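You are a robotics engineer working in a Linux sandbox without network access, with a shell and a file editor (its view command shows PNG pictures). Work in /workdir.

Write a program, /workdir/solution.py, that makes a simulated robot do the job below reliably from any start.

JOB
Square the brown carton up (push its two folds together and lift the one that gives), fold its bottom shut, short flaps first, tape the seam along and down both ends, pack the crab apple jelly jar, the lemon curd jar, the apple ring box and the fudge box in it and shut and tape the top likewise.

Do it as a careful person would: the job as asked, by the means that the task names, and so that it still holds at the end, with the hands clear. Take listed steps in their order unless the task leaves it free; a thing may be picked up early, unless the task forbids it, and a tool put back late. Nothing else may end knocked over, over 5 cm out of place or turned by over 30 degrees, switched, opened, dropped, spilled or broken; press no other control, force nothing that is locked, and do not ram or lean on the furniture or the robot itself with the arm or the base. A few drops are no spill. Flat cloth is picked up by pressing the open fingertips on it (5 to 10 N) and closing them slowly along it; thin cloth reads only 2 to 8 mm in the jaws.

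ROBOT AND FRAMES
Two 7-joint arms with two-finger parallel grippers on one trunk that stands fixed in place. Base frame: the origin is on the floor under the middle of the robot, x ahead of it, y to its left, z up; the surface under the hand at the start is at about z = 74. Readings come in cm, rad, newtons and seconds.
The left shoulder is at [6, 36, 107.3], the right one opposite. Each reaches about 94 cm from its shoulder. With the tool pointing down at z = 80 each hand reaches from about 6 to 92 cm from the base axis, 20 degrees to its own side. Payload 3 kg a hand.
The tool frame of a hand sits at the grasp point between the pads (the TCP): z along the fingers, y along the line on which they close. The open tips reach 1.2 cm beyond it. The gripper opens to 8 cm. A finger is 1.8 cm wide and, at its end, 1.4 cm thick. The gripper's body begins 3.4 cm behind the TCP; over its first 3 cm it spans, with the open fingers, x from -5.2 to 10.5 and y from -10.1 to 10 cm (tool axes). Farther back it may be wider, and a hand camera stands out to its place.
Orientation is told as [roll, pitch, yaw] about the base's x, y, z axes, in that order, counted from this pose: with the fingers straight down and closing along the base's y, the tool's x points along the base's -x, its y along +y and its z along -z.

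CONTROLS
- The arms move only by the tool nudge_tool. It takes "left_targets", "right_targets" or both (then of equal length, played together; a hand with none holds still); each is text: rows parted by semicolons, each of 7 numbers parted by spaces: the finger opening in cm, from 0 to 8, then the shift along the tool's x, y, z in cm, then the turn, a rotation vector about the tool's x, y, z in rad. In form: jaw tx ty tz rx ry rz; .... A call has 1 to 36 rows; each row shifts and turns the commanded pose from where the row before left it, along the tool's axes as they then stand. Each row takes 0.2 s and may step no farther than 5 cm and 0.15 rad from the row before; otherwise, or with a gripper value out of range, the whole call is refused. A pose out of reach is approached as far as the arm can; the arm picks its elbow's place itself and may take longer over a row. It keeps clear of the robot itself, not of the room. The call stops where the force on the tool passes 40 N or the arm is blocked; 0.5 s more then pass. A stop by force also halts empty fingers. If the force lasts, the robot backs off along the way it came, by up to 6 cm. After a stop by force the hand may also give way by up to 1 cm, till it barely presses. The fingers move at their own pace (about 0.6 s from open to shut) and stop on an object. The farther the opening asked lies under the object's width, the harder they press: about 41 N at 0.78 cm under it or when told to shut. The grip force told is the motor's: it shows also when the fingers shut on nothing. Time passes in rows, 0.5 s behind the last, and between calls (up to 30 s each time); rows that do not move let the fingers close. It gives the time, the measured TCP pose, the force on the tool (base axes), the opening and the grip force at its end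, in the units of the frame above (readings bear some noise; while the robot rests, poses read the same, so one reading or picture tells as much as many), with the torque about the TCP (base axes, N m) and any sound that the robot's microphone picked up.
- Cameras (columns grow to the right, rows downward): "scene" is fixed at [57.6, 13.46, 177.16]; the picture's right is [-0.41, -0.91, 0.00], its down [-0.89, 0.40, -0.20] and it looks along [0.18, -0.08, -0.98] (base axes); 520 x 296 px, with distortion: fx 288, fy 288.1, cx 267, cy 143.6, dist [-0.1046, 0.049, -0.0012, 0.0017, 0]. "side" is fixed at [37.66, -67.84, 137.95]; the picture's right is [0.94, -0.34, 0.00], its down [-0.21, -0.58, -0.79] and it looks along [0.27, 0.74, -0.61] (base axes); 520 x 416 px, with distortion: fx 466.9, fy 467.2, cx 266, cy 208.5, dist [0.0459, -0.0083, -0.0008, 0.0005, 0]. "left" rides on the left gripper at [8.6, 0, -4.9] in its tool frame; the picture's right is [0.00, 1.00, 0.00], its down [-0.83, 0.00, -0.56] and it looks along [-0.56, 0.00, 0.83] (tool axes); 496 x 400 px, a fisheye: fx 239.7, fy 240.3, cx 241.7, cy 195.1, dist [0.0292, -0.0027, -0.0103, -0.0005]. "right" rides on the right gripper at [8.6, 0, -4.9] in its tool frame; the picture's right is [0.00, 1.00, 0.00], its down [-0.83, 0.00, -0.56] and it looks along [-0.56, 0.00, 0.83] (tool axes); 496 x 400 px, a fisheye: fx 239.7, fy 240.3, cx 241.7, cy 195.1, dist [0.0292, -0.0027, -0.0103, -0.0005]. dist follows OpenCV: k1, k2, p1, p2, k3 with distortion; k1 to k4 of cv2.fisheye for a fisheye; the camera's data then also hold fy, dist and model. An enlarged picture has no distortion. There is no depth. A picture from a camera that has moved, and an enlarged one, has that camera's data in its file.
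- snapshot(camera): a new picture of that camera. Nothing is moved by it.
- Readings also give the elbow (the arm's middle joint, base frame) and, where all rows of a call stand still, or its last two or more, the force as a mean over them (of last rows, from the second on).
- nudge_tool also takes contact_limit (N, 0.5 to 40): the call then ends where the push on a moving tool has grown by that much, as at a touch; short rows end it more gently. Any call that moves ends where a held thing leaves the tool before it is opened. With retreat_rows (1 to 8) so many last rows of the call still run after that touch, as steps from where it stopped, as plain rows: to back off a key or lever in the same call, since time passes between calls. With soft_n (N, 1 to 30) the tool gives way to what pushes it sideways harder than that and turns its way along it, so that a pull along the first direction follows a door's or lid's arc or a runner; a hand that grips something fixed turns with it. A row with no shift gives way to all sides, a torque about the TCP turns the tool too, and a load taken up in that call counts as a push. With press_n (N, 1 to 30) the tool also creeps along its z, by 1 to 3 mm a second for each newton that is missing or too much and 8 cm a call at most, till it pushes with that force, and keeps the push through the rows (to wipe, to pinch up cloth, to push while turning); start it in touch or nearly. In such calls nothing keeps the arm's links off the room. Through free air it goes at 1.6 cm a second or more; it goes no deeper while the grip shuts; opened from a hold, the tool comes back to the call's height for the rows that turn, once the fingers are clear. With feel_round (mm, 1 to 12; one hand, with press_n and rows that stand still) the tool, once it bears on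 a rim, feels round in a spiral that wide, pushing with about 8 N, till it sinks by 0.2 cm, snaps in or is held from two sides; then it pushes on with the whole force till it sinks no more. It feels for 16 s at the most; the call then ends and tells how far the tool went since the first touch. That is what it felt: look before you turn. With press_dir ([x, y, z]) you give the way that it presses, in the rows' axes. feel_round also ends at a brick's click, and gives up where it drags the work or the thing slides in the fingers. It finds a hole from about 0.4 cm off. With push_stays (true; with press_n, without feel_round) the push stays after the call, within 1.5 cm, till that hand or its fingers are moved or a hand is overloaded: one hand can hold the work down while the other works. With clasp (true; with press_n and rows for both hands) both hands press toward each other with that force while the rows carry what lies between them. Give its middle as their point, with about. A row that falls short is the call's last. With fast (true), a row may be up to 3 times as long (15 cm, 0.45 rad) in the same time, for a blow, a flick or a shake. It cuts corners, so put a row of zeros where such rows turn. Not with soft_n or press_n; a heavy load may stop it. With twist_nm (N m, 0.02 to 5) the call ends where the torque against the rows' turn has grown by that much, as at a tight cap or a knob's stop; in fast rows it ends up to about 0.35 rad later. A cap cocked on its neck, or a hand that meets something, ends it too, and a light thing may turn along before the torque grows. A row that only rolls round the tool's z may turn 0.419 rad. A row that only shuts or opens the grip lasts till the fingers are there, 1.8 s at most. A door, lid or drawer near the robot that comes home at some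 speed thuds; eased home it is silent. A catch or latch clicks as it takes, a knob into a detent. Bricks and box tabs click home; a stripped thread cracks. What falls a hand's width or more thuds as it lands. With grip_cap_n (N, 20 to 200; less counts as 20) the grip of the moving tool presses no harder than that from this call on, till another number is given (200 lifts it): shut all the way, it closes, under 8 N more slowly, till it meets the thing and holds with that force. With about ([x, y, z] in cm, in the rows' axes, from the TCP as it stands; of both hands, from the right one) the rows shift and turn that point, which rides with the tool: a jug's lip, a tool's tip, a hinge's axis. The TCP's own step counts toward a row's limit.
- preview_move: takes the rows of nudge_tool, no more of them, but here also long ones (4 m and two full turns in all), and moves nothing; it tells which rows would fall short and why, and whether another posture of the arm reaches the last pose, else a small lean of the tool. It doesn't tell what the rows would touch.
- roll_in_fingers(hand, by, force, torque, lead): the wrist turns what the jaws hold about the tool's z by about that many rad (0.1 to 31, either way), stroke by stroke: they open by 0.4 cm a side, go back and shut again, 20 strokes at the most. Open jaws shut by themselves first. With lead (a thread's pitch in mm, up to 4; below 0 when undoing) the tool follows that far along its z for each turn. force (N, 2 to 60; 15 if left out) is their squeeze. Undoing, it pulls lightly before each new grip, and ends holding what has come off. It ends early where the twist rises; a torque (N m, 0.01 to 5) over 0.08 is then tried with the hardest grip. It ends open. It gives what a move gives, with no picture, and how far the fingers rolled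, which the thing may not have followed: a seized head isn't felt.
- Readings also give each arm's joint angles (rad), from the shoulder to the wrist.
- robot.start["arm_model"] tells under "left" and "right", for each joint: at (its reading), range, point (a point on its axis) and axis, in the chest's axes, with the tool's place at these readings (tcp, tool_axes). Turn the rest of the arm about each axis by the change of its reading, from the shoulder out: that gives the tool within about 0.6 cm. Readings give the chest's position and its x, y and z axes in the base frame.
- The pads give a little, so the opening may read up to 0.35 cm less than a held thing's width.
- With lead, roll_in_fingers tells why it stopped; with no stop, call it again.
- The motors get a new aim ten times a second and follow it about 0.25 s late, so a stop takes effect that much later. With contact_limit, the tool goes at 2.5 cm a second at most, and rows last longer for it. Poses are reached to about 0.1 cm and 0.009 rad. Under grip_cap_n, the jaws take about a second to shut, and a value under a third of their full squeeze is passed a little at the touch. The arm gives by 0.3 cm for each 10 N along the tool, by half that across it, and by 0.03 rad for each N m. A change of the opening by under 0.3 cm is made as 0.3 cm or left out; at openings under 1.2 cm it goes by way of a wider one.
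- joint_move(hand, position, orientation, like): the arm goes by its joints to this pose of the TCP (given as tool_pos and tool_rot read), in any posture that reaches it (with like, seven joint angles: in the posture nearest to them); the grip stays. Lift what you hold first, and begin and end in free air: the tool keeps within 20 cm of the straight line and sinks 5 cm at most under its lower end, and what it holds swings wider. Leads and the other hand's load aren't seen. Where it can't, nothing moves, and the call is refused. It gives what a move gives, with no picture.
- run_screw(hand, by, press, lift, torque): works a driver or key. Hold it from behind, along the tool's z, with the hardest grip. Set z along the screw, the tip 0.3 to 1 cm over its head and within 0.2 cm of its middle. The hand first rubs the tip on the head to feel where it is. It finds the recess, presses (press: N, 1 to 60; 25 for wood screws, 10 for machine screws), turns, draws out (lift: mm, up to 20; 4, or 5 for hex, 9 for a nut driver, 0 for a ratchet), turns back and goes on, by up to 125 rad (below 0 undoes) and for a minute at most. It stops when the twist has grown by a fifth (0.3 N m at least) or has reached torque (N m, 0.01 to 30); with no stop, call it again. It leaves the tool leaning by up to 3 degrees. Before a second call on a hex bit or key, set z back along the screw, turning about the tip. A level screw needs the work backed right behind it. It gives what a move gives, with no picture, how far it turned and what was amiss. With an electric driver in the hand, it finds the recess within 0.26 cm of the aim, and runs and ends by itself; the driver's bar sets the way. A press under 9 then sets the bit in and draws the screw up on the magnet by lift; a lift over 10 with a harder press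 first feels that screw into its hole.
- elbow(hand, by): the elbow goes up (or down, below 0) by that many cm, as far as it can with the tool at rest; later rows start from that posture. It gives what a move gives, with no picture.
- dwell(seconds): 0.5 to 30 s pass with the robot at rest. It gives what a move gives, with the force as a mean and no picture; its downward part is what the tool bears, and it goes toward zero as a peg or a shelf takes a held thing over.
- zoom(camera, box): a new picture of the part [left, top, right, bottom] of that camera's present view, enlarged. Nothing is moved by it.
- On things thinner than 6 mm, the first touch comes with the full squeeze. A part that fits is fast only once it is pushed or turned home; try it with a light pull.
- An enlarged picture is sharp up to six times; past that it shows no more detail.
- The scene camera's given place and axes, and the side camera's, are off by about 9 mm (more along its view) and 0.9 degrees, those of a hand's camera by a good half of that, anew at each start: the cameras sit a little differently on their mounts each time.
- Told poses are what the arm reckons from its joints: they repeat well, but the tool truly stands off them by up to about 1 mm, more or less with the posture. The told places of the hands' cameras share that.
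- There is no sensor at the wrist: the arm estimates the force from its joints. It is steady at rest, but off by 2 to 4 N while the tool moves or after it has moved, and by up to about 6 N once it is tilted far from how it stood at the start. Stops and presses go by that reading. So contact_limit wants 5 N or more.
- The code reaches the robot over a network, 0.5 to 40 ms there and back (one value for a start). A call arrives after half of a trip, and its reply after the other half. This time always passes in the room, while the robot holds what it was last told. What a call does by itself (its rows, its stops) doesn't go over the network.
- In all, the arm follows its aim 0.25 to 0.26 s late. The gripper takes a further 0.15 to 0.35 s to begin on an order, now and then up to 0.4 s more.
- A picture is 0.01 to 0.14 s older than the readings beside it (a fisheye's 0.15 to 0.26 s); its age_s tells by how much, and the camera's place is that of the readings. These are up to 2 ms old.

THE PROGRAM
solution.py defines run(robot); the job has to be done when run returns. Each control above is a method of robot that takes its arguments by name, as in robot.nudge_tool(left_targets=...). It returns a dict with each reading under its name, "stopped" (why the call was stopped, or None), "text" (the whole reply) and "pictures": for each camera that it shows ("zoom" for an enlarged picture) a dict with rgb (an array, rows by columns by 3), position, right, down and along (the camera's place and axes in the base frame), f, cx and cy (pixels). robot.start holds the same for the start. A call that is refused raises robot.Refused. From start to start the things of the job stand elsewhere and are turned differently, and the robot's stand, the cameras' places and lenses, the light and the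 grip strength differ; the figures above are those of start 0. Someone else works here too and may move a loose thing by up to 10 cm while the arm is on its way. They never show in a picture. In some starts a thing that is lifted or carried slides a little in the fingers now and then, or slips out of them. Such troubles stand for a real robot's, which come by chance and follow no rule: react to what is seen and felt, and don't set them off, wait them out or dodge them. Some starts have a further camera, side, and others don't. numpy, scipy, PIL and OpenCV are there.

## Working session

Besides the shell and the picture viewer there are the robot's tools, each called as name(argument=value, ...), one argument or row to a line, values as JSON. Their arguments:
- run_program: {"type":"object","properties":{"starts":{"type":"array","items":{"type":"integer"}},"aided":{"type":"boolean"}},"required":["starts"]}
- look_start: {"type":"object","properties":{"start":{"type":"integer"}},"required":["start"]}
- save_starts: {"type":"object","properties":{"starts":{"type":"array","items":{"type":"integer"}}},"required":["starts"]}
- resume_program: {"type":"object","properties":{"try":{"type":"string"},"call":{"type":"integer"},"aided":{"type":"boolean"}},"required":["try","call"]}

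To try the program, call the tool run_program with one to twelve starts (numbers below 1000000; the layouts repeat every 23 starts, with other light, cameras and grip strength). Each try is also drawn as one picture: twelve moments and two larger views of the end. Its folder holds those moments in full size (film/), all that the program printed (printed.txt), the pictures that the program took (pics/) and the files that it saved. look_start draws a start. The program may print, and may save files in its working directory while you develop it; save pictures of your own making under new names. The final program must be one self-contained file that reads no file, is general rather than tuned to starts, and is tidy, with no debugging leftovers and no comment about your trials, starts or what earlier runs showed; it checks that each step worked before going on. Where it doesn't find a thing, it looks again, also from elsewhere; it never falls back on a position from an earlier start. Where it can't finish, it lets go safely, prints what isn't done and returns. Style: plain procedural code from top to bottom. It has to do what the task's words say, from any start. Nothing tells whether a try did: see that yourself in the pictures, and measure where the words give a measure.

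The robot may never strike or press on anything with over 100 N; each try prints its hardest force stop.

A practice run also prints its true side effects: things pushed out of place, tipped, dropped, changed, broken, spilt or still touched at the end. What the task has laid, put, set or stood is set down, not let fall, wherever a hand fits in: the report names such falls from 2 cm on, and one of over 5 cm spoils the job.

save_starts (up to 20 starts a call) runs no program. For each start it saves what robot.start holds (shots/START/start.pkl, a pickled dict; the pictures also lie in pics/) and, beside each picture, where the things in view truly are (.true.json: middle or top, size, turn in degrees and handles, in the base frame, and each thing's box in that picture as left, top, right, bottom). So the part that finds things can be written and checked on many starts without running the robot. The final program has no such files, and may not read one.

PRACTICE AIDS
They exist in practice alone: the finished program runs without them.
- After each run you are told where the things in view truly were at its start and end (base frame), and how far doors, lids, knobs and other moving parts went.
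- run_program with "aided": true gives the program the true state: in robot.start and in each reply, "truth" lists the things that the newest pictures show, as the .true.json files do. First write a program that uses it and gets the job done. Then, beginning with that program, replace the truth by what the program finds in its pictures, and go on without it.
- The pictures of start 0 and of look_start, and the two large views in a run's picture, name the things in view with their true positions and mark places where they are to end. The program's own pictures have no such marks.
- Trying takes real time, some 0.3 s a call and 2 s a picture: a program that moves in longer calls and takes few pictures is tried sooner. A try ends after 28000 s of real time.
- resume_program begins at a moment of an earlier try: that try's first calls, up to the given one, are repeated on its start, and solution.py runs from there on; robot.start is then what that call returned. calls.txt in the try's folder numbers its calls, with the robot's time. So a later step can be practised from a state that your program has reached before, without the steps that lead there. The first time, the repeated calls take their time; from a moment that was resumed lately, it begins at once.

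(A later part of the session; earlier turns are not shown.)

```bash
cd /workdir; sed -n 1,420p src/c_steps.py
```

```text
# ---------------------------------------------------------------- looking at the carton

def top_of(q, hinge):
    return hinge + FLAP * cos(min(np.abs(q[4:]))) if hinge else 1 + SHORT * sin(q[3])


def eyes(place, top):
    """Both cameras on a carton, so that between them they see both ends and both sides."""
    target, height = at(place, 0, 0, top / 2), 26 + 0.6 * top
    return {h: within_reach(h, *view_pose(at(place, 0, 0, height) + away, target))
            for h, away in (('left', 28 * heading(np.interp(place[2], [45, 80], [72, 88]))), ('right', 26 * heading(-126)))}


def see(*guesses):
    """Look at the carton. Each guess is its numbers and how it stands; the one that fits best is given, fitted."""
    for higher in tries('the carton is not to be made out'):
        if higher:
            views = look_round(3 * higher)
            middle = densest(views, [coloured(v, 'brown') & over_table(v, 6) for v in views], 6, 16)[0]
            fits = [(*find_carton(views, [*middle, q[2] + turn, *q[3:]], hinge), hinge)
                    for q, hinge in guesses for turn in (0, -45, 45)]
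            q, _, hinge = max(fits, key=lambda fit: fit[1])
            guesses = [(q, hinge), *guesses]
        top = max(top_of(*guess) for guess in guesses)
        travel(eyes(guesses[0][0], top), top + 7)
        S['views'] = look()
        q, merit, hinge = max(((*find_carton(S['views'], *guess), guess[1]) for guess in guesses), key=lambda fit: fit[1])
        if merit > 0.33:
            S['carton'] = q
            return q, hinge


def see_again(hinge, *guesses):
    return see(*[(guess, hinge) for guess in guesses])[0]


def with_flaps(q, shorts=None, longs=None):
    q = np.array([*q, 0, 0, 0, 0, 0][:8], float)
    if shorts is not None:
        q[[4, 6]] = shorts
    if longs is not None:
        q[[5, 7]] = longs
    return q


def near(place, goal, distance, turn):
    return math.dist(place[:2], goal[:2]) < distance and abs(place[2] - goal[2]) < turn


def station(name):
    """Where the carton is worked on: within reach of both arms and well on the table."""
    return np.array([np.clip(S['table'][0] + 9.5, 67.5, 69), *{'flat': (-19, 90), 'roll': (-11, 90), 'work': (-1, 40)}[name]])


# ---------------------------------------------------------------- the goods

def survey():
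    """Find the table and all that is on it. Gives the flat carton."""
    for higher in tries('the flat carton is not to be found'):
        views = look_round(3 * higher)
        find_table(views)
        flat, merit = calibrate(views)
        if merit > 0.3:
            find_table(views)
            for name in (GUN, *GOODS):
                locate(name, views)
            return flat


def leaning(yaw, lean):
    return rot(heading(yaw - 90), lean) @ down(yaw)


def room_for(name, p, r, across):
    """How far the fingers round a good, and the hand's low parts, stay from the gun and the other goods; 3 cm is plenty."""
    solids = lying_gun(S['at'][GUN]) + [good_model(S['at'][other], S['size'][other])[0] for other in GOODS if other != name]
    outlines = [(cv2.convexHull(np.float32(solid.reshape(-1, 3)[:, :2])), solid[..., 2].max()) for solid in solids]
    points = p + np.vstack([UNDERSIDE, [[0, across / 2 + 2, TIP], [0, -across / 2 - 2, TIP]]]) @ r.T
    return min([3.0] + [-cv2.pointPolygonTest(outline, (x, y), True) for outline, top in outlines for x, y, z in points if z < top + 1.3])


def best_grip(name, depth):
    """The hand's pose on a good's top edge, the width between its fingers, and its hold: how far back, how high and at what lean.

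    A good that is far off is taken by its near end with a leaning hand. The fingers may stand askew to it, since it turns
    as they shut. A lying jar is best taken by its lid and its base."""
    hand, where, (length, width, height) = GOODS[name]['hand'], S['at'][name], S['size'][name]
    out = bearing(at(where, 0, 0, 0) - shoulder(hand))
    turn, (middle, tilt) = wrap(where[2] - out, 180), good_frame(where, height)
    if length == width:
        ways = [(out + turn, 0, width, 0, abs(turn + 15 * SIDE[hand]) / 100) for turn in range(-90, 91, 10)]
    else:
        lying_jar = width == height
        ways = [(out + turn, -np.sign(turn) * skew, width, length / 2 - 1.4, skew / 20 + 1.5 * lying_jar)
                for skew in ((0, 8, 16) if lying_jar else (0, 10, 20, 30))]
        ways.append((out + wrap(turn + 90, 180), 0, length, width / 2 - 1.4, 0 if lying_jar else 3 + 1 / (8 - length)))
    grips = []
    for (yaw, skew, across, back, risk), lean in itertools.product(ways, range(0, 43, 6)):
        hold = back * min(lean / 18, 1), height - (1.8 if across == width == height else depth), lean
        p, r = middle + tilt @ ((hold[1] - height / 2) * UP - hold[0] * heading(yaw)), tilt @ leaning(yaw + skew, lean)
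        if (p + UNDERSIDE @ r.T)[:, 2].min() > TABLE + 1.6:
            merit = room_for(name, p, r, across) - risk - lean / 30 - 6 * max(0.0, stretch(hand, p, r) - 1)
            grips.append((merit, p, r, across, hold))
    if not grips:
        raise Failed('the hand has no room at the %s' % name)
    return max(grips, key=lambda grip: grip[0])[1:]


def pick(name, depth):
    """Look at a good from close by and take it."""
    hand = GOODS[name]['hand']
    for _ in tries('the %s is not where it was seen' % name, 6):
        if name in S['fallen']:
            if math.dist(S['at'][name][:2], locate(name, look_at(hand, S['at'][name], 30))[:2]) < 12:
                S['fallen'].remove(name)
            continue
        p, r, across, hold = best_grip(name, depth)
        travel({hand: (p + 8 * UP, r)}, 21, jaw=8 if hold[2] else min(8.0, across + 2.5))
        if len(S['at'][name]) > 3:
            break
        locate(name, look(hand))
        p, r, across, hold = best_grip(name, depth)
        if math.dist(p + 8 * UP, pose(hand)[0]) < 2.5 and name not in S['fallen']:
            break
    go(hand, (p + 4 * good_frame(S['at'][name], 0)[1] @ UP, r), jaw=8 if hold[2] else min(8.0, across + 2.5))
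    S['fallen'].add(name)
    approach({hand: [(p, r)]})
    go(hand, jaw=0, grip_cap_n=20)
    log('shut on %s %s lean %.0f yaw %.0f' % (name, across, hold[2], bearing(r[:, 1]) - 90))
    if abs(gap(hand) - across) > 0.8:
        go(hand, jaw=8)
        raise Failed('the %s is not between the fingers' % name)
    S['put_back'][hand] = p, r
    go(hand, (p + 3 * UP, r), step=1.5)
    log('picked ' + name)
    return hold


def carry(name, spot, yaws, height, floor=0.0, lowest=0.0):
    """Set a good down on a spot, with the hand at one of the yaws.

    It comes over at a height, and the TCP goes no lower than lowest."""
    def above(z):
        return at([*spot, yaw], -back, 0, z), leaning(yaw, lean)

    hand = GOODS[name]['hand']
    back, grip, lean = pick(name, np.clip(floor + S['size'][name][2] - lowest, 0, 0.7))
    grip, across = grip + floor, gap(hand)
    yaw = max(yaws, key=lambda y: room_for(name, at([*spot, y], -back, 0, grip), leaning(y, lean), across) - abs(y) / 100)
    end = max(grip + 0.1, lowest)
    travel({hand: above(grip + height)}, grip + height, step=3)
    approach({hand: [above(end + 2.5)]}, step=1.5)
    go(hand, above(end), step=0.5, contact_limit=14)
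    log('put %s %s %s' % (name, S['now']['stopped'], np.round(pose(hand)[0] - above(grip)[0], 2)))
    if not holds(hand) or pose(hand)[0][2] > TABLE + end + 1.8:
        raise Failed('the %s did not come down where it should' % name)
    go(hand, jaw=min(8.0, across + 1.1))
    go(hand, above(end + 4), above(grip + height + 2), step=2)
    S['at'][name] = np.array([*spot, yaw])
    S['fallen'].remove(name)


def put_back(hand, height=26):
    """Set what a hand holds down where it was taken from."""
    if holds(hand):
        p, r = S['put_back'][hand]
        travel({hand: (p + 7 * UP, r)}, height)
        go(hand, (p + 2.5 * UP, r), step=1.5)
        go(hand, (p, r), step=0.5, contact_limit=10)
        go(hand, jaw=min(8.0, gap(hand) + 3.5))
        go(hand, (p + 14 * UP, r))


def zone(place, half_length, half_width, shift=0.0):
    return [at(place, shift + a * half_length, b * half_width, 0)[:2] for a in (1, -1) for b in (1, -1)]


def park(name, others, *zones):
    """See that a good stands within easy reach, and clear of the work, the gun, the other goods and the zones."""
    hand, free = GOODS[name]['hand'], np.ones(GRID.shape[:2], np.uint8)
    zones += zone(station('roll'), 33, 12), zone(S['at'][GUN], 6, 10.5, 2), *(zone(S['at'][other], 6.5, 6.5) for other in others)
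    for corners in zones:
        cv2.fillConvexPoly(free, cv2.convexHull(np.int32(np.rint(corners - GRID[0, 0, :2])[:, ::-1])), 0)
    room = np.minimum(cv2.distanceTransform(free, cv2.DIST_L2, 5) - 4.5,
                      EASY_REACH - 1 - np.linalg.norm((GRID - shoulder(hand))[..., :2], axis=2))
    way = np.linalg.norm(GRID[..., :2] - S['at'][name][:2], axis=2)
    if room.flat[way.argmin()] < 0:
        merit = np.minimum(np.minimum(room, S['room'] - 6), 1.5) - way / 100 - 9 * (GRID[..., 1] * SIDE[hand] < 0)
        spot = GRID.reshape(-1, 3)[merit.argmax(), :2]
        print('park', name, np.array(spot), merit.max().round(1))  # DEV
        for _ in tries('the %s cannot be moved out of the way' % name, 5):
            if attempt(carry, name, spot, range(-60, 61, 20), 8):
                return
            put_back(hand)


def clear_table(flat):
    """Move those goods aside that stand where the carton or the hands will be."""
    names = sorted(GOODS, key=lambda name: S['at'][name][0])
    for n, name in enumerate(names):
        park(name, names[:n], zone(flat, 19, 13) + zone(station('flat'), 19, 13))


def pack(name, q):
    """The hand is longer than the carton leaves room for, so it goes down only until its body is at the end wall's top."""
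    hand = GOODS[name]['hand']
    for _ in tries('the %s does not get into the carton' % name, 5):
        rest()
        if math.dist(S['at'][name][:2], shoulder(hand)[:2]) > EASY_REACH + 1.5:
            park(name, [other for other in GOODS if other != name])
        spot, yaw = at(q, *GOODS[name]['spot'], 0), q[2] - 90 * SIDE[hand]
        if not attempt(carry, name, spot[:2], [yaw], 15, 2 * CARD, ON_BASE - STEP - BODY):
            put_back(hand)
        travel({hand: (spot + 25 * UP, down(yaw))}, 25)
        views = look(hand)
        q = see_again(ON_BASE, q)
        if is_packed(name, views, q):
            return q


# ---------------------------------------------------------------- squaring and moving the carton

def drag(place, goal, hinge):
    """Slide the shut or flat carton to another place with the fingertips of both hands on its top; on a full one they press harder."""
    def hands(side, q):
        lean = 20 if side < 0 and hinge else 0
        r = rot(heading(q[2] + 90), -lean) @ down(q[2] + 90 + side * 90)
        return at(q[:3], side * half, 0, top + FINGER * sin(lean) + q[3]) - TIP * r[:, 2], r

    place = place[:3]
    top, half = {LYING: (0.95, 14), ON_FLAPS: (hinge + 0.45, 9), ON_BASE: (hinge + 0.05, 9)}[hinge]
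    travel({h: hands(SIDE[h], [*place, 9.0]) for h in HANDS}, top + 12, jaw=7)
    approach({h: [hands(SIDE[h], [*place, 2.0])] for h in HANDS})
    both(hands, [[*place, 0.3], [*place, -0.25]], step=0.6)
    log('pressing')
    both(hands, [[*(place + (goal - place) * t), -0.25] for t in np.linspace(0, 1, 9)], step=1.2, turn=0.06)
    both(hands, [[*goal, 1.0], [*goal, 6.0]], step=2)


def carry_by_flap(place, goal, hinge):
    """Slide the open carton to another place by one of its upright long flaps."""
    def hold(q, z):
        return at(q, 0, -SHORT / 2 - CARD / 2, hinge + FLAP + z), down(q[2])

    place = place[:3]
    rest()
    travel({'right': hold(place, 3)}, hinge + FLAP + 5, jaw=4)
    approach({'right': [hold(place, -1.5)]})
    go('right', jaw=0, grip_cap_n=20)
    go('right', *[hold(place + (goal - place) * t, -1.3) for t in np.linspace(0, 1, 7)], step=1.0, turn=0.06)
    go('right', hold(goal, -1.5))
    go('right', jaw=4)
    go('right', hold(goal, 5))


def open_up(q):
    """The left fingers stop the fold that stays down; the right ones push the other fold in and carry it up and over."""
    along = heading(q[2])
    low_fold = at(q, LONG / 2 + SHORT / 2 * cos(q[3]), 0, 0)

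    def stop(angle, push, lift=0.0):
        lean = np.interp(angle, [30, 65], [0, 20])
        z = 0.3 + 2 * FINGER * sin(lean)
        heights, behind = np.array([z, z + 5.5 * cos(lean) + 4.32 * sin(lean)]), np.array([0, 4.32 * cos(lean) - 5.5 * sin(lean)])
        wall = min(0, *(((heights - CARD) * cos(angle) - CARD) / sin(angle) - behind)) if angle > 45 else 0
        r = rot(np.cross(along, UP), -lean) @ down(q[2] - 180)
        return low_fold - (wall + push) * along + (z + lift) * UP - r @ [-FINGER, 0, TIP], r

    def lift_fold(angle, push, bear=0.0, lift=0.0):
        wall = UP * sin(angle) - along * cos(angle)
        fold = low_fold + 0.37 * UP - LONG * along + SHORT * wall
        r = down(q[2])
        return fold + push * unit(low_fold + CARD * UP - fold) - bear * wall + lift * UP - r @ [-FINGER, 0, TIP], r

    def hands(side, angle):
        push = np.interp(angle, [8, 20, 34], [1.5, 0.7, 0.2])
        return stop(angle, push) if side > 0 else lift_fold(angle, push, np.interp(angle, [30, 70, 80, 92], [0, 0.2, 0.2, 0.55]))

    start = q[3]
    travel({'left': stop(start, -1.5, 1.2), 'right': lift_fold(start, -1.5, lift=1.5)}, 10 + SHORT * sin(start), jaw=6)
    follow({'left': [stop(start, -1.5), hands(1, start)], 'right': [lift_fold(start, -1.5), hands(-1, start)]}, step=0.3)
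    log('preloaded')
    both(hands, [*np.arange(start + 2, 91, 2), 92], step=1.0)
    log('opened')
    go('left', shifted('left', 2 * along), step=0.5)
    go('left', shifted('left', along + 8 * UP), shifted('left', 14 * along + 20 * UP))
    go('right', *[lift_fold(angle, 0.2, 0.5) for angle in range(94, 135, 2)], step=1.0)
    log('over')
    wait(4)
    go('right', *[lift_fold(angle, 0.2, np.interp(angle, [90, 120], [0, 0.4])) for angle in range(132, 89, -2)], step=1.0)
    go('right', shifted('right', 2 * UP), step=0.5)
    go('right', shifted('right', 5 * UP))


def square_up(q):
    q = see_again(LYING, q)
    for _ in tries('the carton does not open', 5):
        if q[3] < 20 and not near(q, station('flat'), 3, 6):
            attempt(drag, q, station('flat'), LYING)
            q = see_again(LYING, [*station('flat'), FLAT], q)
        else:
            attempt(open_up, q)
            q = see_again(LYING, [*at(q, SHORT / 2 * cos(q[3]), 0, 0)[:2], q[2], 88], q)
            if abs(q[3] - 90) < 9:
                return q


def clasp_pose(place, side, height, roll, apart):
    """Fingertips toward an end wall; the hand is rolled about the carton's length and its wrist is kept off the table."""
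    along, lean = heading(place[2]), -12 * cos(roll)
    r = rot(along, roll) @ frame(-side * along, np.cross(-side * along, UP)) @ rot([0, 1, 0], lean)
    return at(place, side * (LONG / 2 + CARD + apart + FINGER * abs(sin(lean))), 0, height) - TIP * r[:, 2], r


def roll_over(place, goal, first, last, start, end):
    """Clasp the end walls at a height, roll the hands from first to last, and set the carton down with the clasp at the end height."""
    def hands(side, q):
        return clasp_pose(q[0], side, *q[1:])

    place, free, squeeze = place[:3], 19.0, -0.7
    rest(swing=0.1)
    travel({h: hands(SIDE[h], (place, free, -90, 4)) for h in HANDS}, 30, jaw=5)
    both(hands, [(place, free, roll, 4) for roll in np.linspace(-90, first, 4)])
    approach({h: [hands(SIDE[h], (place, start + 1, first, 3)), hands(SIDE[h], (place, start, first, 1))] for h in HANDS})
    both(hands, [(place, start, first, squeeze)], step=0.4)
    log('clasped')
    if (force('left') - force('right')) @ heading(place[2]) < 12:
        raise Failed('the carton is not between the hands')
    both(hands, [(place, 16.5, first, squeeze)], step=1.5)
    both(hands, [(place + (goal - place) * t, 16.5, first + (last - first) * t, squeeze) for t in np.linspace(0, 1, 37)[1:]], turn=0.1)
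    log('rolled')
    both(hands, [(goal, end + 1, last, squeeze)], step=1.5)
    both(hands, [(goal, end, last, squeeze), (goal, end, last, 0.6)], step=0.35)
    both(hands, [(goal, end + 0.5, last, 3), (goal, free, last, 4)] + [(goal, free, roll, 4) for roll in np.linspace(last, -90, 5)])


def bring_to_work(q, hinge):
    """On its flaps the carton is set a little further round, since it turns back as its short flaps are folded."""
    goal = station('work') + [0, 0, 3 if hinge == ON_FLAPS else 0]
    for _ in tries('the carton cannot be moved to where it is worked on'):
        attempt(carry_by_flap, q, goal, hinge)
        q = see_again(hinge, [*goal, *q[3:]], q)
        if near(q, goal, 2, 7):
            return q


def stand_up(q):
    """Stand the carton on its top flaps, so that its bottom is up."""
    for _ in tries('the carton cannot be stood up'):
        attempt(roll_over, q, station('roll') + [2, 0, 0], -30, 60, 10.0, ON_FLAPS - WALL / 2)
        q, hinge = see((with_flaps(station('roll')), ON_FLAPS), (q, LYING))
        if hinge == ON_FLAPS:
            return bring_to_work(q, hinge)


def turn_over(q):
    for _ in tries('the carton cannot be turned over', 5):
        if not near(q, station('roll'), 3, 10):
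            attempt(drag, q, station('roll'), ON_FLAPS)
            q = see_again(ON_FLAPS, [*station('roll'), *q[3:]], q)
        else:
            attempt(roll_over, q, station('roll'), -160, 20, 10.2, 7.3)
            q, hinge = see((with_flaps(station('roll')), ON_BASE), (q, ON_FLAPS))
            if hinge == ON_BASE:
                return bring_to_work(q, hinge)


# ---------------------------------------------------------------- the flaps

def short_flap_pose(place, hinge, side, angle, radius, off=0.0):
    """The outside of one open finger on a short flap, so far from its hinge; the hand stays between the long flaps."""
    end = [*place[:2], place[2] + 90 - side * 90]
    r = rot(heading(end[2]), -25) @ down(end[2] + 95 + side * 5)
    a = LONG / 2 - radius * sin(angle) + (CARD + off) * cos(angle)
    z = hinge - STEP + radius * cos(angle) + (CARD + off) * sin(angle)
    return at(end, a, -2.0, z) - r @ [-FINGER, np.interp(angle, [90, 100], [5.4, 4.0]), TIP], r


def fold_shorts(q, hinge, most):
    def hands(side, angle):
        return short_flap_pose(q, hinge, side, angle, np.interp(angle, [60, 100], [6.0, 4.3]))

    start = min(q[4], q[6])
    rest()
    travel({h: short_flap_pose(q, hinge, SIDE[h], start, 6.0, 2.0) for h in HANDS}, hinge + FLAP + 5, jaw=8)
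    both(hands, np.linspace(start, most, 30), step=0.7)
    wait(12)
    log('shorts down')
    both(hands, np.arange(most, 50, -8), step=1.0)
    follow({h: [shifted(h, 2 * SIDE[h] * heading(q[2]) + 3 * UP), shifted(h, 3 * SIDE[h] * heading(q[2]) + 9 * UP)] for h in HANDS})


def long_flap_tool(place, side, lean):
    return rot(heading(place[2]), -side * lean) @ down(place[2] - side * 90)


def on_long_edge(place, hinge, side, angle, off, along):
    """The ends of the leaning fingers on a long flap's free edge, which folds it without tipping the carton."""
    r = long_flap_tool(place, side, np.interp(angle, [10, 40], [25, 35]))
    edge = at(place, along, side * (SHORT / 2 - FLAP * sin(angle) + CARD * cos(angle)), hinge + FLAP * cos(angle) + CARD * sin(angle))
    return edge + 0.2 * r[:, 0] - (TIP + off) * r[:, 2], r


def on_long_face(place, hinge, side, angle, radius, off, along, lean=35):
    r = long_flap_tool(place, side, lean)
    normal = side * heading(place[2] + 90) * cos(angle) + UP * sin(angle)
    spot = at(place, along, side * (SHORT / 2 - radius * sin(angle)), hinge + radius * cos(angle))
    return spot + (CARD + off + FINGER * abs(r[:, 0] @ normal)) * normal - TIP * r[:, 2], r


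def fold_long(hand, q, hinge):
    side = SIDE[hand]
    start, along = min(q[6 - side], 40), 2.0 if side > 0 else 0.0
    travel({hand: on_long_edge(q, hinge, side, start, 2.0, along)}, hinge + FLAP + 5, jaw=4)
    go(hand, *[on_long_edge(q, hinge, side, angle, -0.1, along) for angle in np.arange(start, 43, 2)],
       *[on_long_face(q, hinge, side, angle, np.interp(angle, [50, 90], [6.3, 4.2]), np.interp(angle, [60, 90], [0, -0.55]), along)
         for angle in range(50, 91, 4)], step=0.6)


def fold_longs(q, hinge):
```

```bash
cd /workdir; sed -n 421,810p src/c_steps.py; cat src/main.py
```

```text
    """One hand holds both short flaps down until the first long flap lies on them."""
    def hold(z):
        r = rot(heading(q[2]), 12) @ down(q[2] + 90)
        return at(q, 0, -3.1, hinge + z + FINGER * sin(12)) - TIP * r[:, 2], r

    rest()
    travel({'right': hold(5.5)}, hinge + FLAP + 5, jaw=8)
    go('right', hold(-0.15), step=0.6)
    log('held')
    fold_long('left', q, hinge)
    log('left long')
    go('right', hold(2), hold(9), step=1.5)
    fold_long('right', q, hinge)
    wait(10)
    log('right long')
    follow({h: [shifted(h, 7 * UP)] for h in HANDS}, step=1.0)


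def shut(q, hinge):
    """Fold the upper flaps in, the short ones first. They spring back part of the way until they are taped."""
    for _ in tries('the flaps do not stay folded', 6):
        if min(q[4], q[6]) < 45:
            attempt(fold_shorts, q, hinge, 120 if hinge == ON_FLAPS else 108)
            q = see_again(hinge, with_flaps(q, shorts=60), q)
        else:
            attempt(fold_longs, q, hinge)
            q = see_again(hinge, with_flaps(q, 88, 45), q)
            if min(q[5], q[7]) > 28 and min(q[4], q[6]) > 78:
                return q


def flap_root(place, hinge, long, side):
    """The middle of a flap's hinge, and the yaw in which the flap opens."""
    yaw = place[2] + (90 if long else 0) + (0 if side > 0 else 180)
    return at([*place[:2], yaw], (SHORT if long else LONG) / 2, 0, hinge if long else hinge - STEP), yaw


def inside_flap(place, long, side, angle, off=0.0):
    """A fingertip on the inner face of a flap that is opened outward by an angle."""
    root, yaw = flap_root(place, ON_BASE, long, side)
    out = heading(yaw)
    r = rot(np.cross(UP, out), np.interp(angle, [10, 70], [20, 0] if long else [0, -15] if side > 0 else [20, -15])) @ down(yaw + 180)
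    normal = UP * sin(angle) - out * cos(angle)
    return root + 5.5 * (out * sin(angle) + UP * cos(angle)) + (off + FINGER * abs(r[:, 0] @ normal)) * normal - TIP * r[:, 2], r


def splay(q, long):
    def hands(side, angle):
        return inside_flap(q, long, side, angle)

    travel({h: inside_flap(q, long, SIDE[h], 0, 1.2) for h in HANDS}, ON_BASE + FLAP + 4, jaw=4)
    both(hands, np.arange(0, 126, 5), step=0.8)
    wait(3)
    both(hands, np.arange(125, 50, -10), step=1.2)
    follow({h: [shifted(h, 7 * UP)] for h in HANDS})


def outside_flap(place, long, side, angle, off=0.0):
    """The side of the shut fingers against the edge of a flap that hangs outward, or their tip on its outer face."""
    root, yaw = flap_root(place, ON_BASE, long, side)
    out, along = heading(yaw), heading(yaw + 90)
    lean = np.interp(angle, [-35, 25], [0, 35 if long else 12])
    swing = np.interp(angle, [-50, -10], [15, 0]) * np.sign(along @ (root - shoulder('left' if side > 0 else 'right')))
    r = rot(along, lean) @ rot(out, swing) @ down(yaw + 180)
    radial, normal = UP * cos(angle) - out * sin(angle), UP * sin(angle) + out * cos(angle)
    sunk = r[:, 2] if angle + lean < 0 else -radial
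    return root + FLAP * radial + CARD * normal + 1.7 * sunk + (FINGER + off) * r[:, 0] - TIP * r[:, 2], r


def raise_flaps(q, long):
    def hands(side, angle):
        return outside_flap(q, long, side, angle)

    start, most = min(q[4 + long], q[6 + long]), 14 if long else 12
    travel({h: outside_flap(q, long, SIDE[h], start, 1.2) for h in HANDS}, ON_BASE + FLAP + 4, jaw=0)
    both(hands, np.linspace(start, most, 21), step=0.8)
    both(hands, np.linspace(most, -25, 5), step=1.2)
    follow({h: [shifted(h, 5 * UP)] for h in HANDS})


def open_top(q):
    """Bend the top flaps far out, since the hands are wider than the carton."""
    for _ in tries('the top flaps do not stay open'):
        for long in (0, 1):
            if max(q[4 + long], q[6 + long]) > -55:
                attempt(splay, q, long)
        q = see_again(ON_BASE, with_flaps(q, -71, -71), q)
        if max(q[4:]) < -55:
            return q


def raise_top(q):
    for _ in tries('the top flaps do not stay up'):
        for long in (0, 1):
            if min(q[4 + long], q[6 + long]) < -22:
                attempt(raise_flaps, q, long)
        q = see_again(ON_BASE, with_flaps(q, -11, -11), q)
        if min(q[4:]) > -22:
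            return q


# ---------------------------------------------------------------- the tape

GUN_IN_HAND = np.array([[cos(GUN_TILT), 0, sin(GUN_TILT)], [0, -1, 0], [sin(GUN_TILT), 0, -cos(GUN_TILT)]])
EDGE = 1.1                  # the carton's top edges are as good as rounded by so much
STRAIGHT, BOW = LONG / 2 + CARD - EDGE, (ROLLER + EDGE) * math.pi / 2     # the roller's way to an edge, and round it
TAIL = 5.3                  # how far the tape goes down the ends
GAP_PER_TWIST = 0.035       # each degree by which the handle twists in the grip parts the fingers by so much
ELBOW_IN = np.array([0.75, 0.57, -0.74, 1.45, 1.63, 1.15, -1.03])      # from this posture the wrist gets to the near end and back
FIRM_GRIP = 26.0            # with fewer newtons the handle twists before the rolling tape sticks to the ends

# The handle's lean along that way. The roller is drawn over the near edge and led over the far one: pushed end-on, it jams.
LEANS = ((-14.5, -12.5, -11.2, -9.75, 2.5, 8.3, 10.6, 12.0, 13.4), (-16, -8, 12, 38, 38, -20, -20, 20, 58))
PUSHES = ((2.5, 6.0, 9.6, 10.4, 12.6, 13.6), (11, 9, 9, 4, 4, 16))


def gun_grip(place, lift):
    return at(place, GRIP_AT[0], 0, GUN_AXIS + GRIP_AT[2] + lift), rot(UP, place[2]) @ GUN_IN_HAND.T


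def see_gun():
    """Look at the gun from close by. Gives its place if it lies on its plate."""
    for _ in tries('the tape gun is not where it was seen', 5):
        if GUN in S['fallen']:
            return None
        travel({'left': gun_grip(S['at'][GUN], 20)}, 26, jaw=6)
        place = locate(GUN, look('left'))
        if math.dist(gun_grip(place, 20)[0], pose('left')[0]) < 3 and GUN not in S['fallen']:
            return place


def hub_in_hand():
    """By how much the hub of the gun's roll is off its place in the left hand."""
    def hub(offset):
        return gun_model(p + (offset - GRIP_AT) @ axes, axes)[1:2]

    views, (p, r) = look('left'), pose('left')
    axes = (r @ GUN_IN_HAND).T
    return cover(views, [np.where(coloured(views[0], 'red'), 1.0, -1.0)], hub, np.zeros(3), [1, 0.5, 1])[0]


def check_grip():
    hub = hub_in_hand()
    print('hub', hub, 'first', S['hub'])  # DEV
    if abs(hub - S['hub']).max() > 0.55:
        raise Failed('the tape gun has slid in the fingers')


def take_gun(place):
    """Grip the handle. The gun's home is where it is first taken, whether or not it slips out later."""
    go('left', gun_grip(place, 6))
    S['put_back']['left'] = gun_grip(S.setdefault('gun home', place), 0)
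    S['fallen'].add(GUN)
    approach({'left': [gun_grip(place, 0)]})
    go('left', jaw=0, grip_cap_n=200)
    if abs(gap('left') - HANDLE) > 0.25:
        go('left', jaw=6)
        raise Failed('the handle is not between the fingers')
    S['roller'], S['gun gap'] = ROLLER_AT - GRIP_AT, gap('left')


def lay_gun_back(hinge):
    p, r = S['cmd']['left']
    roller = p + r @ GUN_IN_HAND @ (ROLLER_AT - GRIP_AT)
    low = TABLE + hinge + FLAP + 2 - roller[2]
    if low > 0 and math.dist(roller[:2], S['carton'][:2]) < 22:
        go('left', within_reach('left', p + low * UP, r), step=2)
    put_back('left', hinge + 12)


def end_grip(hand, gun, q, hinge):
    """The hand's pose on the end of a fallen gun's handle, and its distance from the carton."""
    def room(r):
        points = (end + HAND @ r.T - at(q, 0, 0, 0)) @ np.transpose(footing(q)[1])
        return (abs(points) - [LONG / 2, SHORT / 2, top_of(q, hinge)]).max(axis=1).min()

    origin, (x, y, z) = gun_frame(gun)
    end, jaws = origin + END_AT * x, y if abs(y[2]) < 0.8 else z
    easy = heading(bearing(end - shoulder(hand)) - 57 * SIDE[hand])
    r = max((frame(jaws[2] * jaws - UP, side * jaws) for side in (1, -1)), key=lambda r: min(room(r), 2.5) - 0.3 * r[:, 0] @ easy)
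    return end, r, room(r)


def right_gun(hand, gun, p, r, place, height):
    """Lift a fallen gun by its handle's end, so that it swings down between the fingers, and lay it on its plate at a place.

    If it can only be gripped across the other way, it is first stood on its roll with the handle up."""
    def laying(angle, behind):
        lean = np.interp(angle, [20, 70], [0, 50])
        spot = at(place, END_AT - behind + 1.25 * HANG * (1 - cos(angle)), 0, HANG * sin(angle) + GUN_AXIS * cos(angle))
        return within_reach(hand, spot, frame(sin(lean) * heading(place[2]) - cos(lean) * UP, sides.sum() * heading(place[2] + 90)))

    sides, upright = gun_frame(gun)[1][1:] @ r[:, 1], down(lean_and_yaw(hand, p, r)[1])
    last = 0 if abs(sides[0]) > 0.5 else 38
    travel({hand: (p - 7 * r[:, 2], r)}, 32, jaw=6)
    approach({hand: [(p, r)]})
    go(hand, jaw=0, grip_cap_n=20)
    log('end grip')
    if not holds(hand):
        raise Failed('the handle is not between the fingers')
    S['put_back'][hand] = laying(last + 2, 0)
    go(hand, within_reach(hand, at([*p[:2], 0], 0, 0, height + HANG), upright), step=1.5)
    glog('hanging', place, 0)
    travel({hand: laying(80, 5)}, height + HANG, step=2.5, turn=0.1)
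    glog('tilted', place, 0)
    go(hand, *[laying(angle, 5) for angle in np.linspace(80, last + 7, 12)], laying(last + 7, 0), step=1.5)
    go(hand, laying(last, 0), step=0.5, contact_limit=10)
    glog('laid', place, 0)
    go(hand, jaw=6)
    go(hand, shifted(hand, 12 * UP))
    S['at'][GUN] = place


def fetch_gun(gun, home, hinge):
    """Bring a fallen gun a step nearer home. The right hand passes it to the left; the carton makes way."""
    q = see_again(hinge, S['carton'], with_flaps(S['carton'], 90, 90))
    hand = min(HANDS, key=lambda h: max(1.0, stretch(h, *end_grip(h, gun, q, hinge)[:2])))
    p, r, room = end_grip(hand, gun, q, hinge)
    print('fetch', hand, 'room %.1f stretch %.1f' % (room, stretch(hand, p, r)))  # DEV
    if stretch(hand, p, r) > 2:
        raise Failed('the tape gun is out of reach')
    aside = station('roll') + [0, -4 if p[1] > q[1] and hand == 'left' else 23, 0]
    rest()
    if (room < 1.5 or hand == 'right') and p[2] < TABLE + hinge and not near(q, aside, 3, 10):
        drag(q, aside, hinge)
        see_again(hinge, [*aside, *q[3:]], q)
    elif hand == 'left':
        right_gun(hand, gun, p, r, home, 4 + (top_of(q, hinge) if min(p[1], gun[1] + 15 * sin(gun[2])) < q[1] + 12 else 6))
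    else:
        right_gun(hand, gun, p, r, station('roll') + [-5, -5, -100], 4 + max(gun[3], 6))


def return_gun(hinge):
    """Put the gun back, from wherever it may have fallen."""
    home = S.get('gun home', S['at'][GUN])
    for _ in tries('the tape gun cannot be put back', 12):
        if holds('left') and attempt(lay_gun_back, hinge):
            S['at'][GUN] = home
            S['fallen'].discard(GUN)
        attempt(put_back, 'right')
        rest('right')
        if holds('left'):
            continue
        if GUN in S['fallen']:
            last = S['at'][GUN]
            gun = locate(GUN, look_at('left' if last[1] > -20 else 'right', last, 38))
            if gun_frame(gun)[1][2, 2] > 0.97 and gun[3] < 4.5 and near(gun, home, 10, 25):
                S['at'][GUN] = gun[:3]
                S['fallen'].remove(GUN)
                rest('left', swing=0.1)
            elif math.dist(gun[:2], last[:2]) < 12:
                attempt(fetch_gun, gun, home, hinge)
        elif (gun := see_gun()) is not None:
            if near(gun, home, 2.5, 12):
                return S.pop('gun home', None)
            attempt(take_gun, gun)


def gun_pose(place, roller, lean, push):
    """The hand's pose with the roller at a point and the handle leaning ahead, set off so that the roller pushes with a force."""
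    ahead = heading(place[2])
    x, y = -UP * cos(lean) - ahead * sin(lean), UP * sin(lean) - ahead * cos(lean)
    gun = np.column_stack([x, y, np.cross(x, y)])
    arm, r = gun @ S['roller'], gun @ GUN_IN_HAND.T
    give = 0.025 * push + 0.015 * r[:, 2] * (r[:, 2] @ push) + 0.0003 * np.cross(np.cross(arm, push), arm)
    return roller - arm + give, r


def on_seam(place, hinge, s, lean, push=0.0, off=0.0):
    """The gun with its roller s cm along the seam from the middle, round the edges and down the ends."""
    bend = np.clip((abs(s) - STRAIGHT) / BOW, 0, 1) * 90
    normal = np.sign(s) * heading(place[2]) * sin(bend) + UP * cos(bend)
    inside = at(place, np.clip(s, -STRAIGHT, STRAIGHT), 0, hinge + CARD - 0.05 - EDGE - max(0.0, abs(s) - STRAIGHT - BOW))
    return gun_pose(place, inside + (EDGE + ROLLER + off) * normal, lean, -push * normal)


def touch_down(q, hinge, s, lean):
    """Lower the roller until it bears on the flaps, which tells how far it stands out of the hand."""
    go('left', on_seam(q, hinge, s, lean, off=1.0), step=1.0)
    bear_down('left', [on_seam(q, hinge, s, lean, off=off) for off in np.arange(0.2, -1.5, -0.2)], 6)
    p, r = pose('left')
    roller = p + r @ GUN_IN_HAND @ S['roller']
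    S['roller'] = S['roller'] + [(roller[2] - (TABLE + hinge + CARD - 0.05 + ROLLER)) / cos(lean), 0, 0]
    log('touch %s' % S['roller'])


def hold_down(q, hinge):
    """The right hand holds both long flaps down at the near end."""
    def holder(z):
        r = rot(heading(q[2] + 90), -20) @ down(q[2])
        return at(q, -8.5, 0, hinge + z) - r @ [FINGER, 0, TIP], r

    travel({'right': holder(8)}, hinge + FLAP + 4, jaw=8)
    go('right', holder(1.5), step=0.6)
    go('right', jaw=4.5)
    go('right', holder(0.05), step=0.5)
    log('holder')


def tack(q, hinge):
    """A short piece of tape in the far half keeps the long flaps down, which frees the hand that holds them."""
    check_grip()
    touch_down(q, hinge, 3, 20)
    go('left', *[on_seam(q, hinge, s, np.interp(s, [3, 5], [20, 35]), 12) for s in np.arange(3.5, 7.6, 0.5)], turn=0.05)
    log('tack')
    go('left', shifted('left', 13 * UP), step=1.5)
    go('right', shifted('right', 2 * UP), shifted('right', 8 * UP), step=2)
    log('let go')
    views = look('right')
    print('tacked', [flap_angle(views, carton_scores(views), with_flaps(q, 90, 90), hinge, k) for k in (1, 3)])  # DEV
    if min(flap_angle(views, carton_scores(views), with_flaps(q, 90, 90), hinge, k) for k in (1, 3)) < 65:
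        raise Failed('the tack does not hold the flaps down')


def lay_strip(q, hinge):
    """One strip up the near end, along the seam and down the far end, while the other hand steadies the carton.

    A weak grip gets a shorter lever on the ends, and presses the tape home there in dabs: it pushes hardest while it yields."""
    def steady(off):
        return on_long_face(q, hinge, -1, 90, 1.8, off, -2.0, lean=38)

    def gun(s, push):
        return on_seam(q, hinge, s, np.interp(s, LEANS[0], leans), push)

    def roll(*stops):
        S['heard'] = ''
        for first, last in zip(stops, stops[1:]):
            way = np.linspace(first, last, round((last - first) * 2.5) + 1)[1:]
            go('left', *[gun(s, np.interp(s, *PUSHES)) for s in way], turn=0.05)
            if weak and abs(last) > STRAIGHT + BOW:
                go('left', gun(last, 0), S['cmd']['left'], step=0.4)
            glog('  at %.1f' % last, q, hinge)
        return 'snap' not in S['heard']

    end, leans, weak = STRAIGHT + BOW - EDGE + TAIL, list(LEANS[1]), S['now']['left_grip_force'] < FIRM_GRIP
    if weak:
        leans[0] -= 10
        leans[-1] += 2 * sum(stretch('left', *on_seam(q, hinge, end, leans[-1] + more)) < 1 for more in range(2, 13, 2))
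    travel({'right': steady(2)}, hinge + 8, jaw=8)
    bear_down('right', [steady(off) for off in np.arange(-0.4, -1.5, -0.2)], 9)
    log('steady %s %s' % (leans[0], leans[-1]))
    take_posture('left', ELBOW_IN, (1 / 3, 1 / 2, 1))
    go('left', *[on_seam(q, hinge, s, leans[0], off=off) for s, off in ((-9, 5), (-12, 3), (-end, 1.3))], step=3, turn=0.1)
    check_grip()
    go('left', gun(-end, 11), step=0.4)
    roll(-end, -17.0, -15.7)
    whole = roll(-15.7, -14.4, 12.0)
    S['roller'] = rot(UP, -np.clip((gap('left') - S['gun gap']) / GAP_PER_TWIST, 0, 5)) @ S['roller']
    whole &= roll(12.0, 13.8, 15.1)
    roll(15.1, 16.4, end)
    go('left', on_seam(q, hinge, end, 40, 6), turn=0.04)
    glog('cut', q, hinge)
    S['whole'] = whole
    go('left', shifted('left', 3 * heading(q[2])), shifted('left', 3 * heading(q[2]) + 20 * UP), step=2)
    go('right', steady(5), step=2)


def tape(q, hinge):
    rest('left', swing=0.1)
    rest('right')
    if see_gun() is None:
        raise Failed('the tape gun does not lie on its plate')
    take_gun(S['at'][GUN])
    S['hub'] = hub_in_hand()
    hold_down(q, hinge)
    go('left', shifted('left', 3 * UP), step=1.0)
    travel({'left': on_seam(q, hinge, 3, 20, off=4)}, hinge + 12, step=3.5, turn=0.12)
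    tack(q, hinge)
    lay_strip(q, hinge)


def seal(q, hinge):
    S['whole'] = False
    for _ in tries('the tape does not run along the seam and down both ends', 8):
        if not near(q, station('work'), 1.6, 3):
            attempt(drag, q, station('work'), hinge)
            q = see_again(hinge, [*station('work'), *q[3:]], q)
        attempt(tape, q, hinge)
        returned = attempt(return_gun, hinge)
        rest('left')
        q = see_again(hinge, with_flaps(S['carton'], 90, 90), S['carton'])
        if S['whole'] and min(q[4:]) > 80 and is_taped(S['views'], q, hinge):
            return q
        if not returned:
            raise Failed('the tape gun is not at hand')
        if min(q[5], q[7]) < 28:
            q = shut(q, hinge)


# ---------------------------------------------------------------- the job

def run(robot):
    setup(robot)
    to_do = ['square the carton up', 'fold its bottom shut', 'tape its bottom', *('pack the ' + name for name in GOODS),
             'fold its top shut', 'tape its top']
    try:
        q = survey()
        clear_table(q)
        q = square_up(q)
        to_do.pop(0)
        q = shut(stand_up(q), ON_FLAPS)
        to_do.pop(0)
        q = seal(q, ON_FLAPS)
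        to_do.pop(0)
        q = open_top(turn_over(q))
        for name in GOODS:
            q = pack(name, q)
            to_do.pop(0)
        q = shut(raise_top(q), ON_BASE)
        to_do.pop(0)
        seal(q, ON_BASE)
        to_do.pop(0)
    except Exception as trouble:
        print('Stopped: %s.' % trouble)
        back_off()
        for hand in HANDS:
            attempt(put_back, hand)
    attempt(rest)
    if 'gun home' in S:
        to_do.append('put the tape gun back')
    print('Not done: %s.' % ', '.join(to_do) if to_do else 'The carton is packed and taped.')
```

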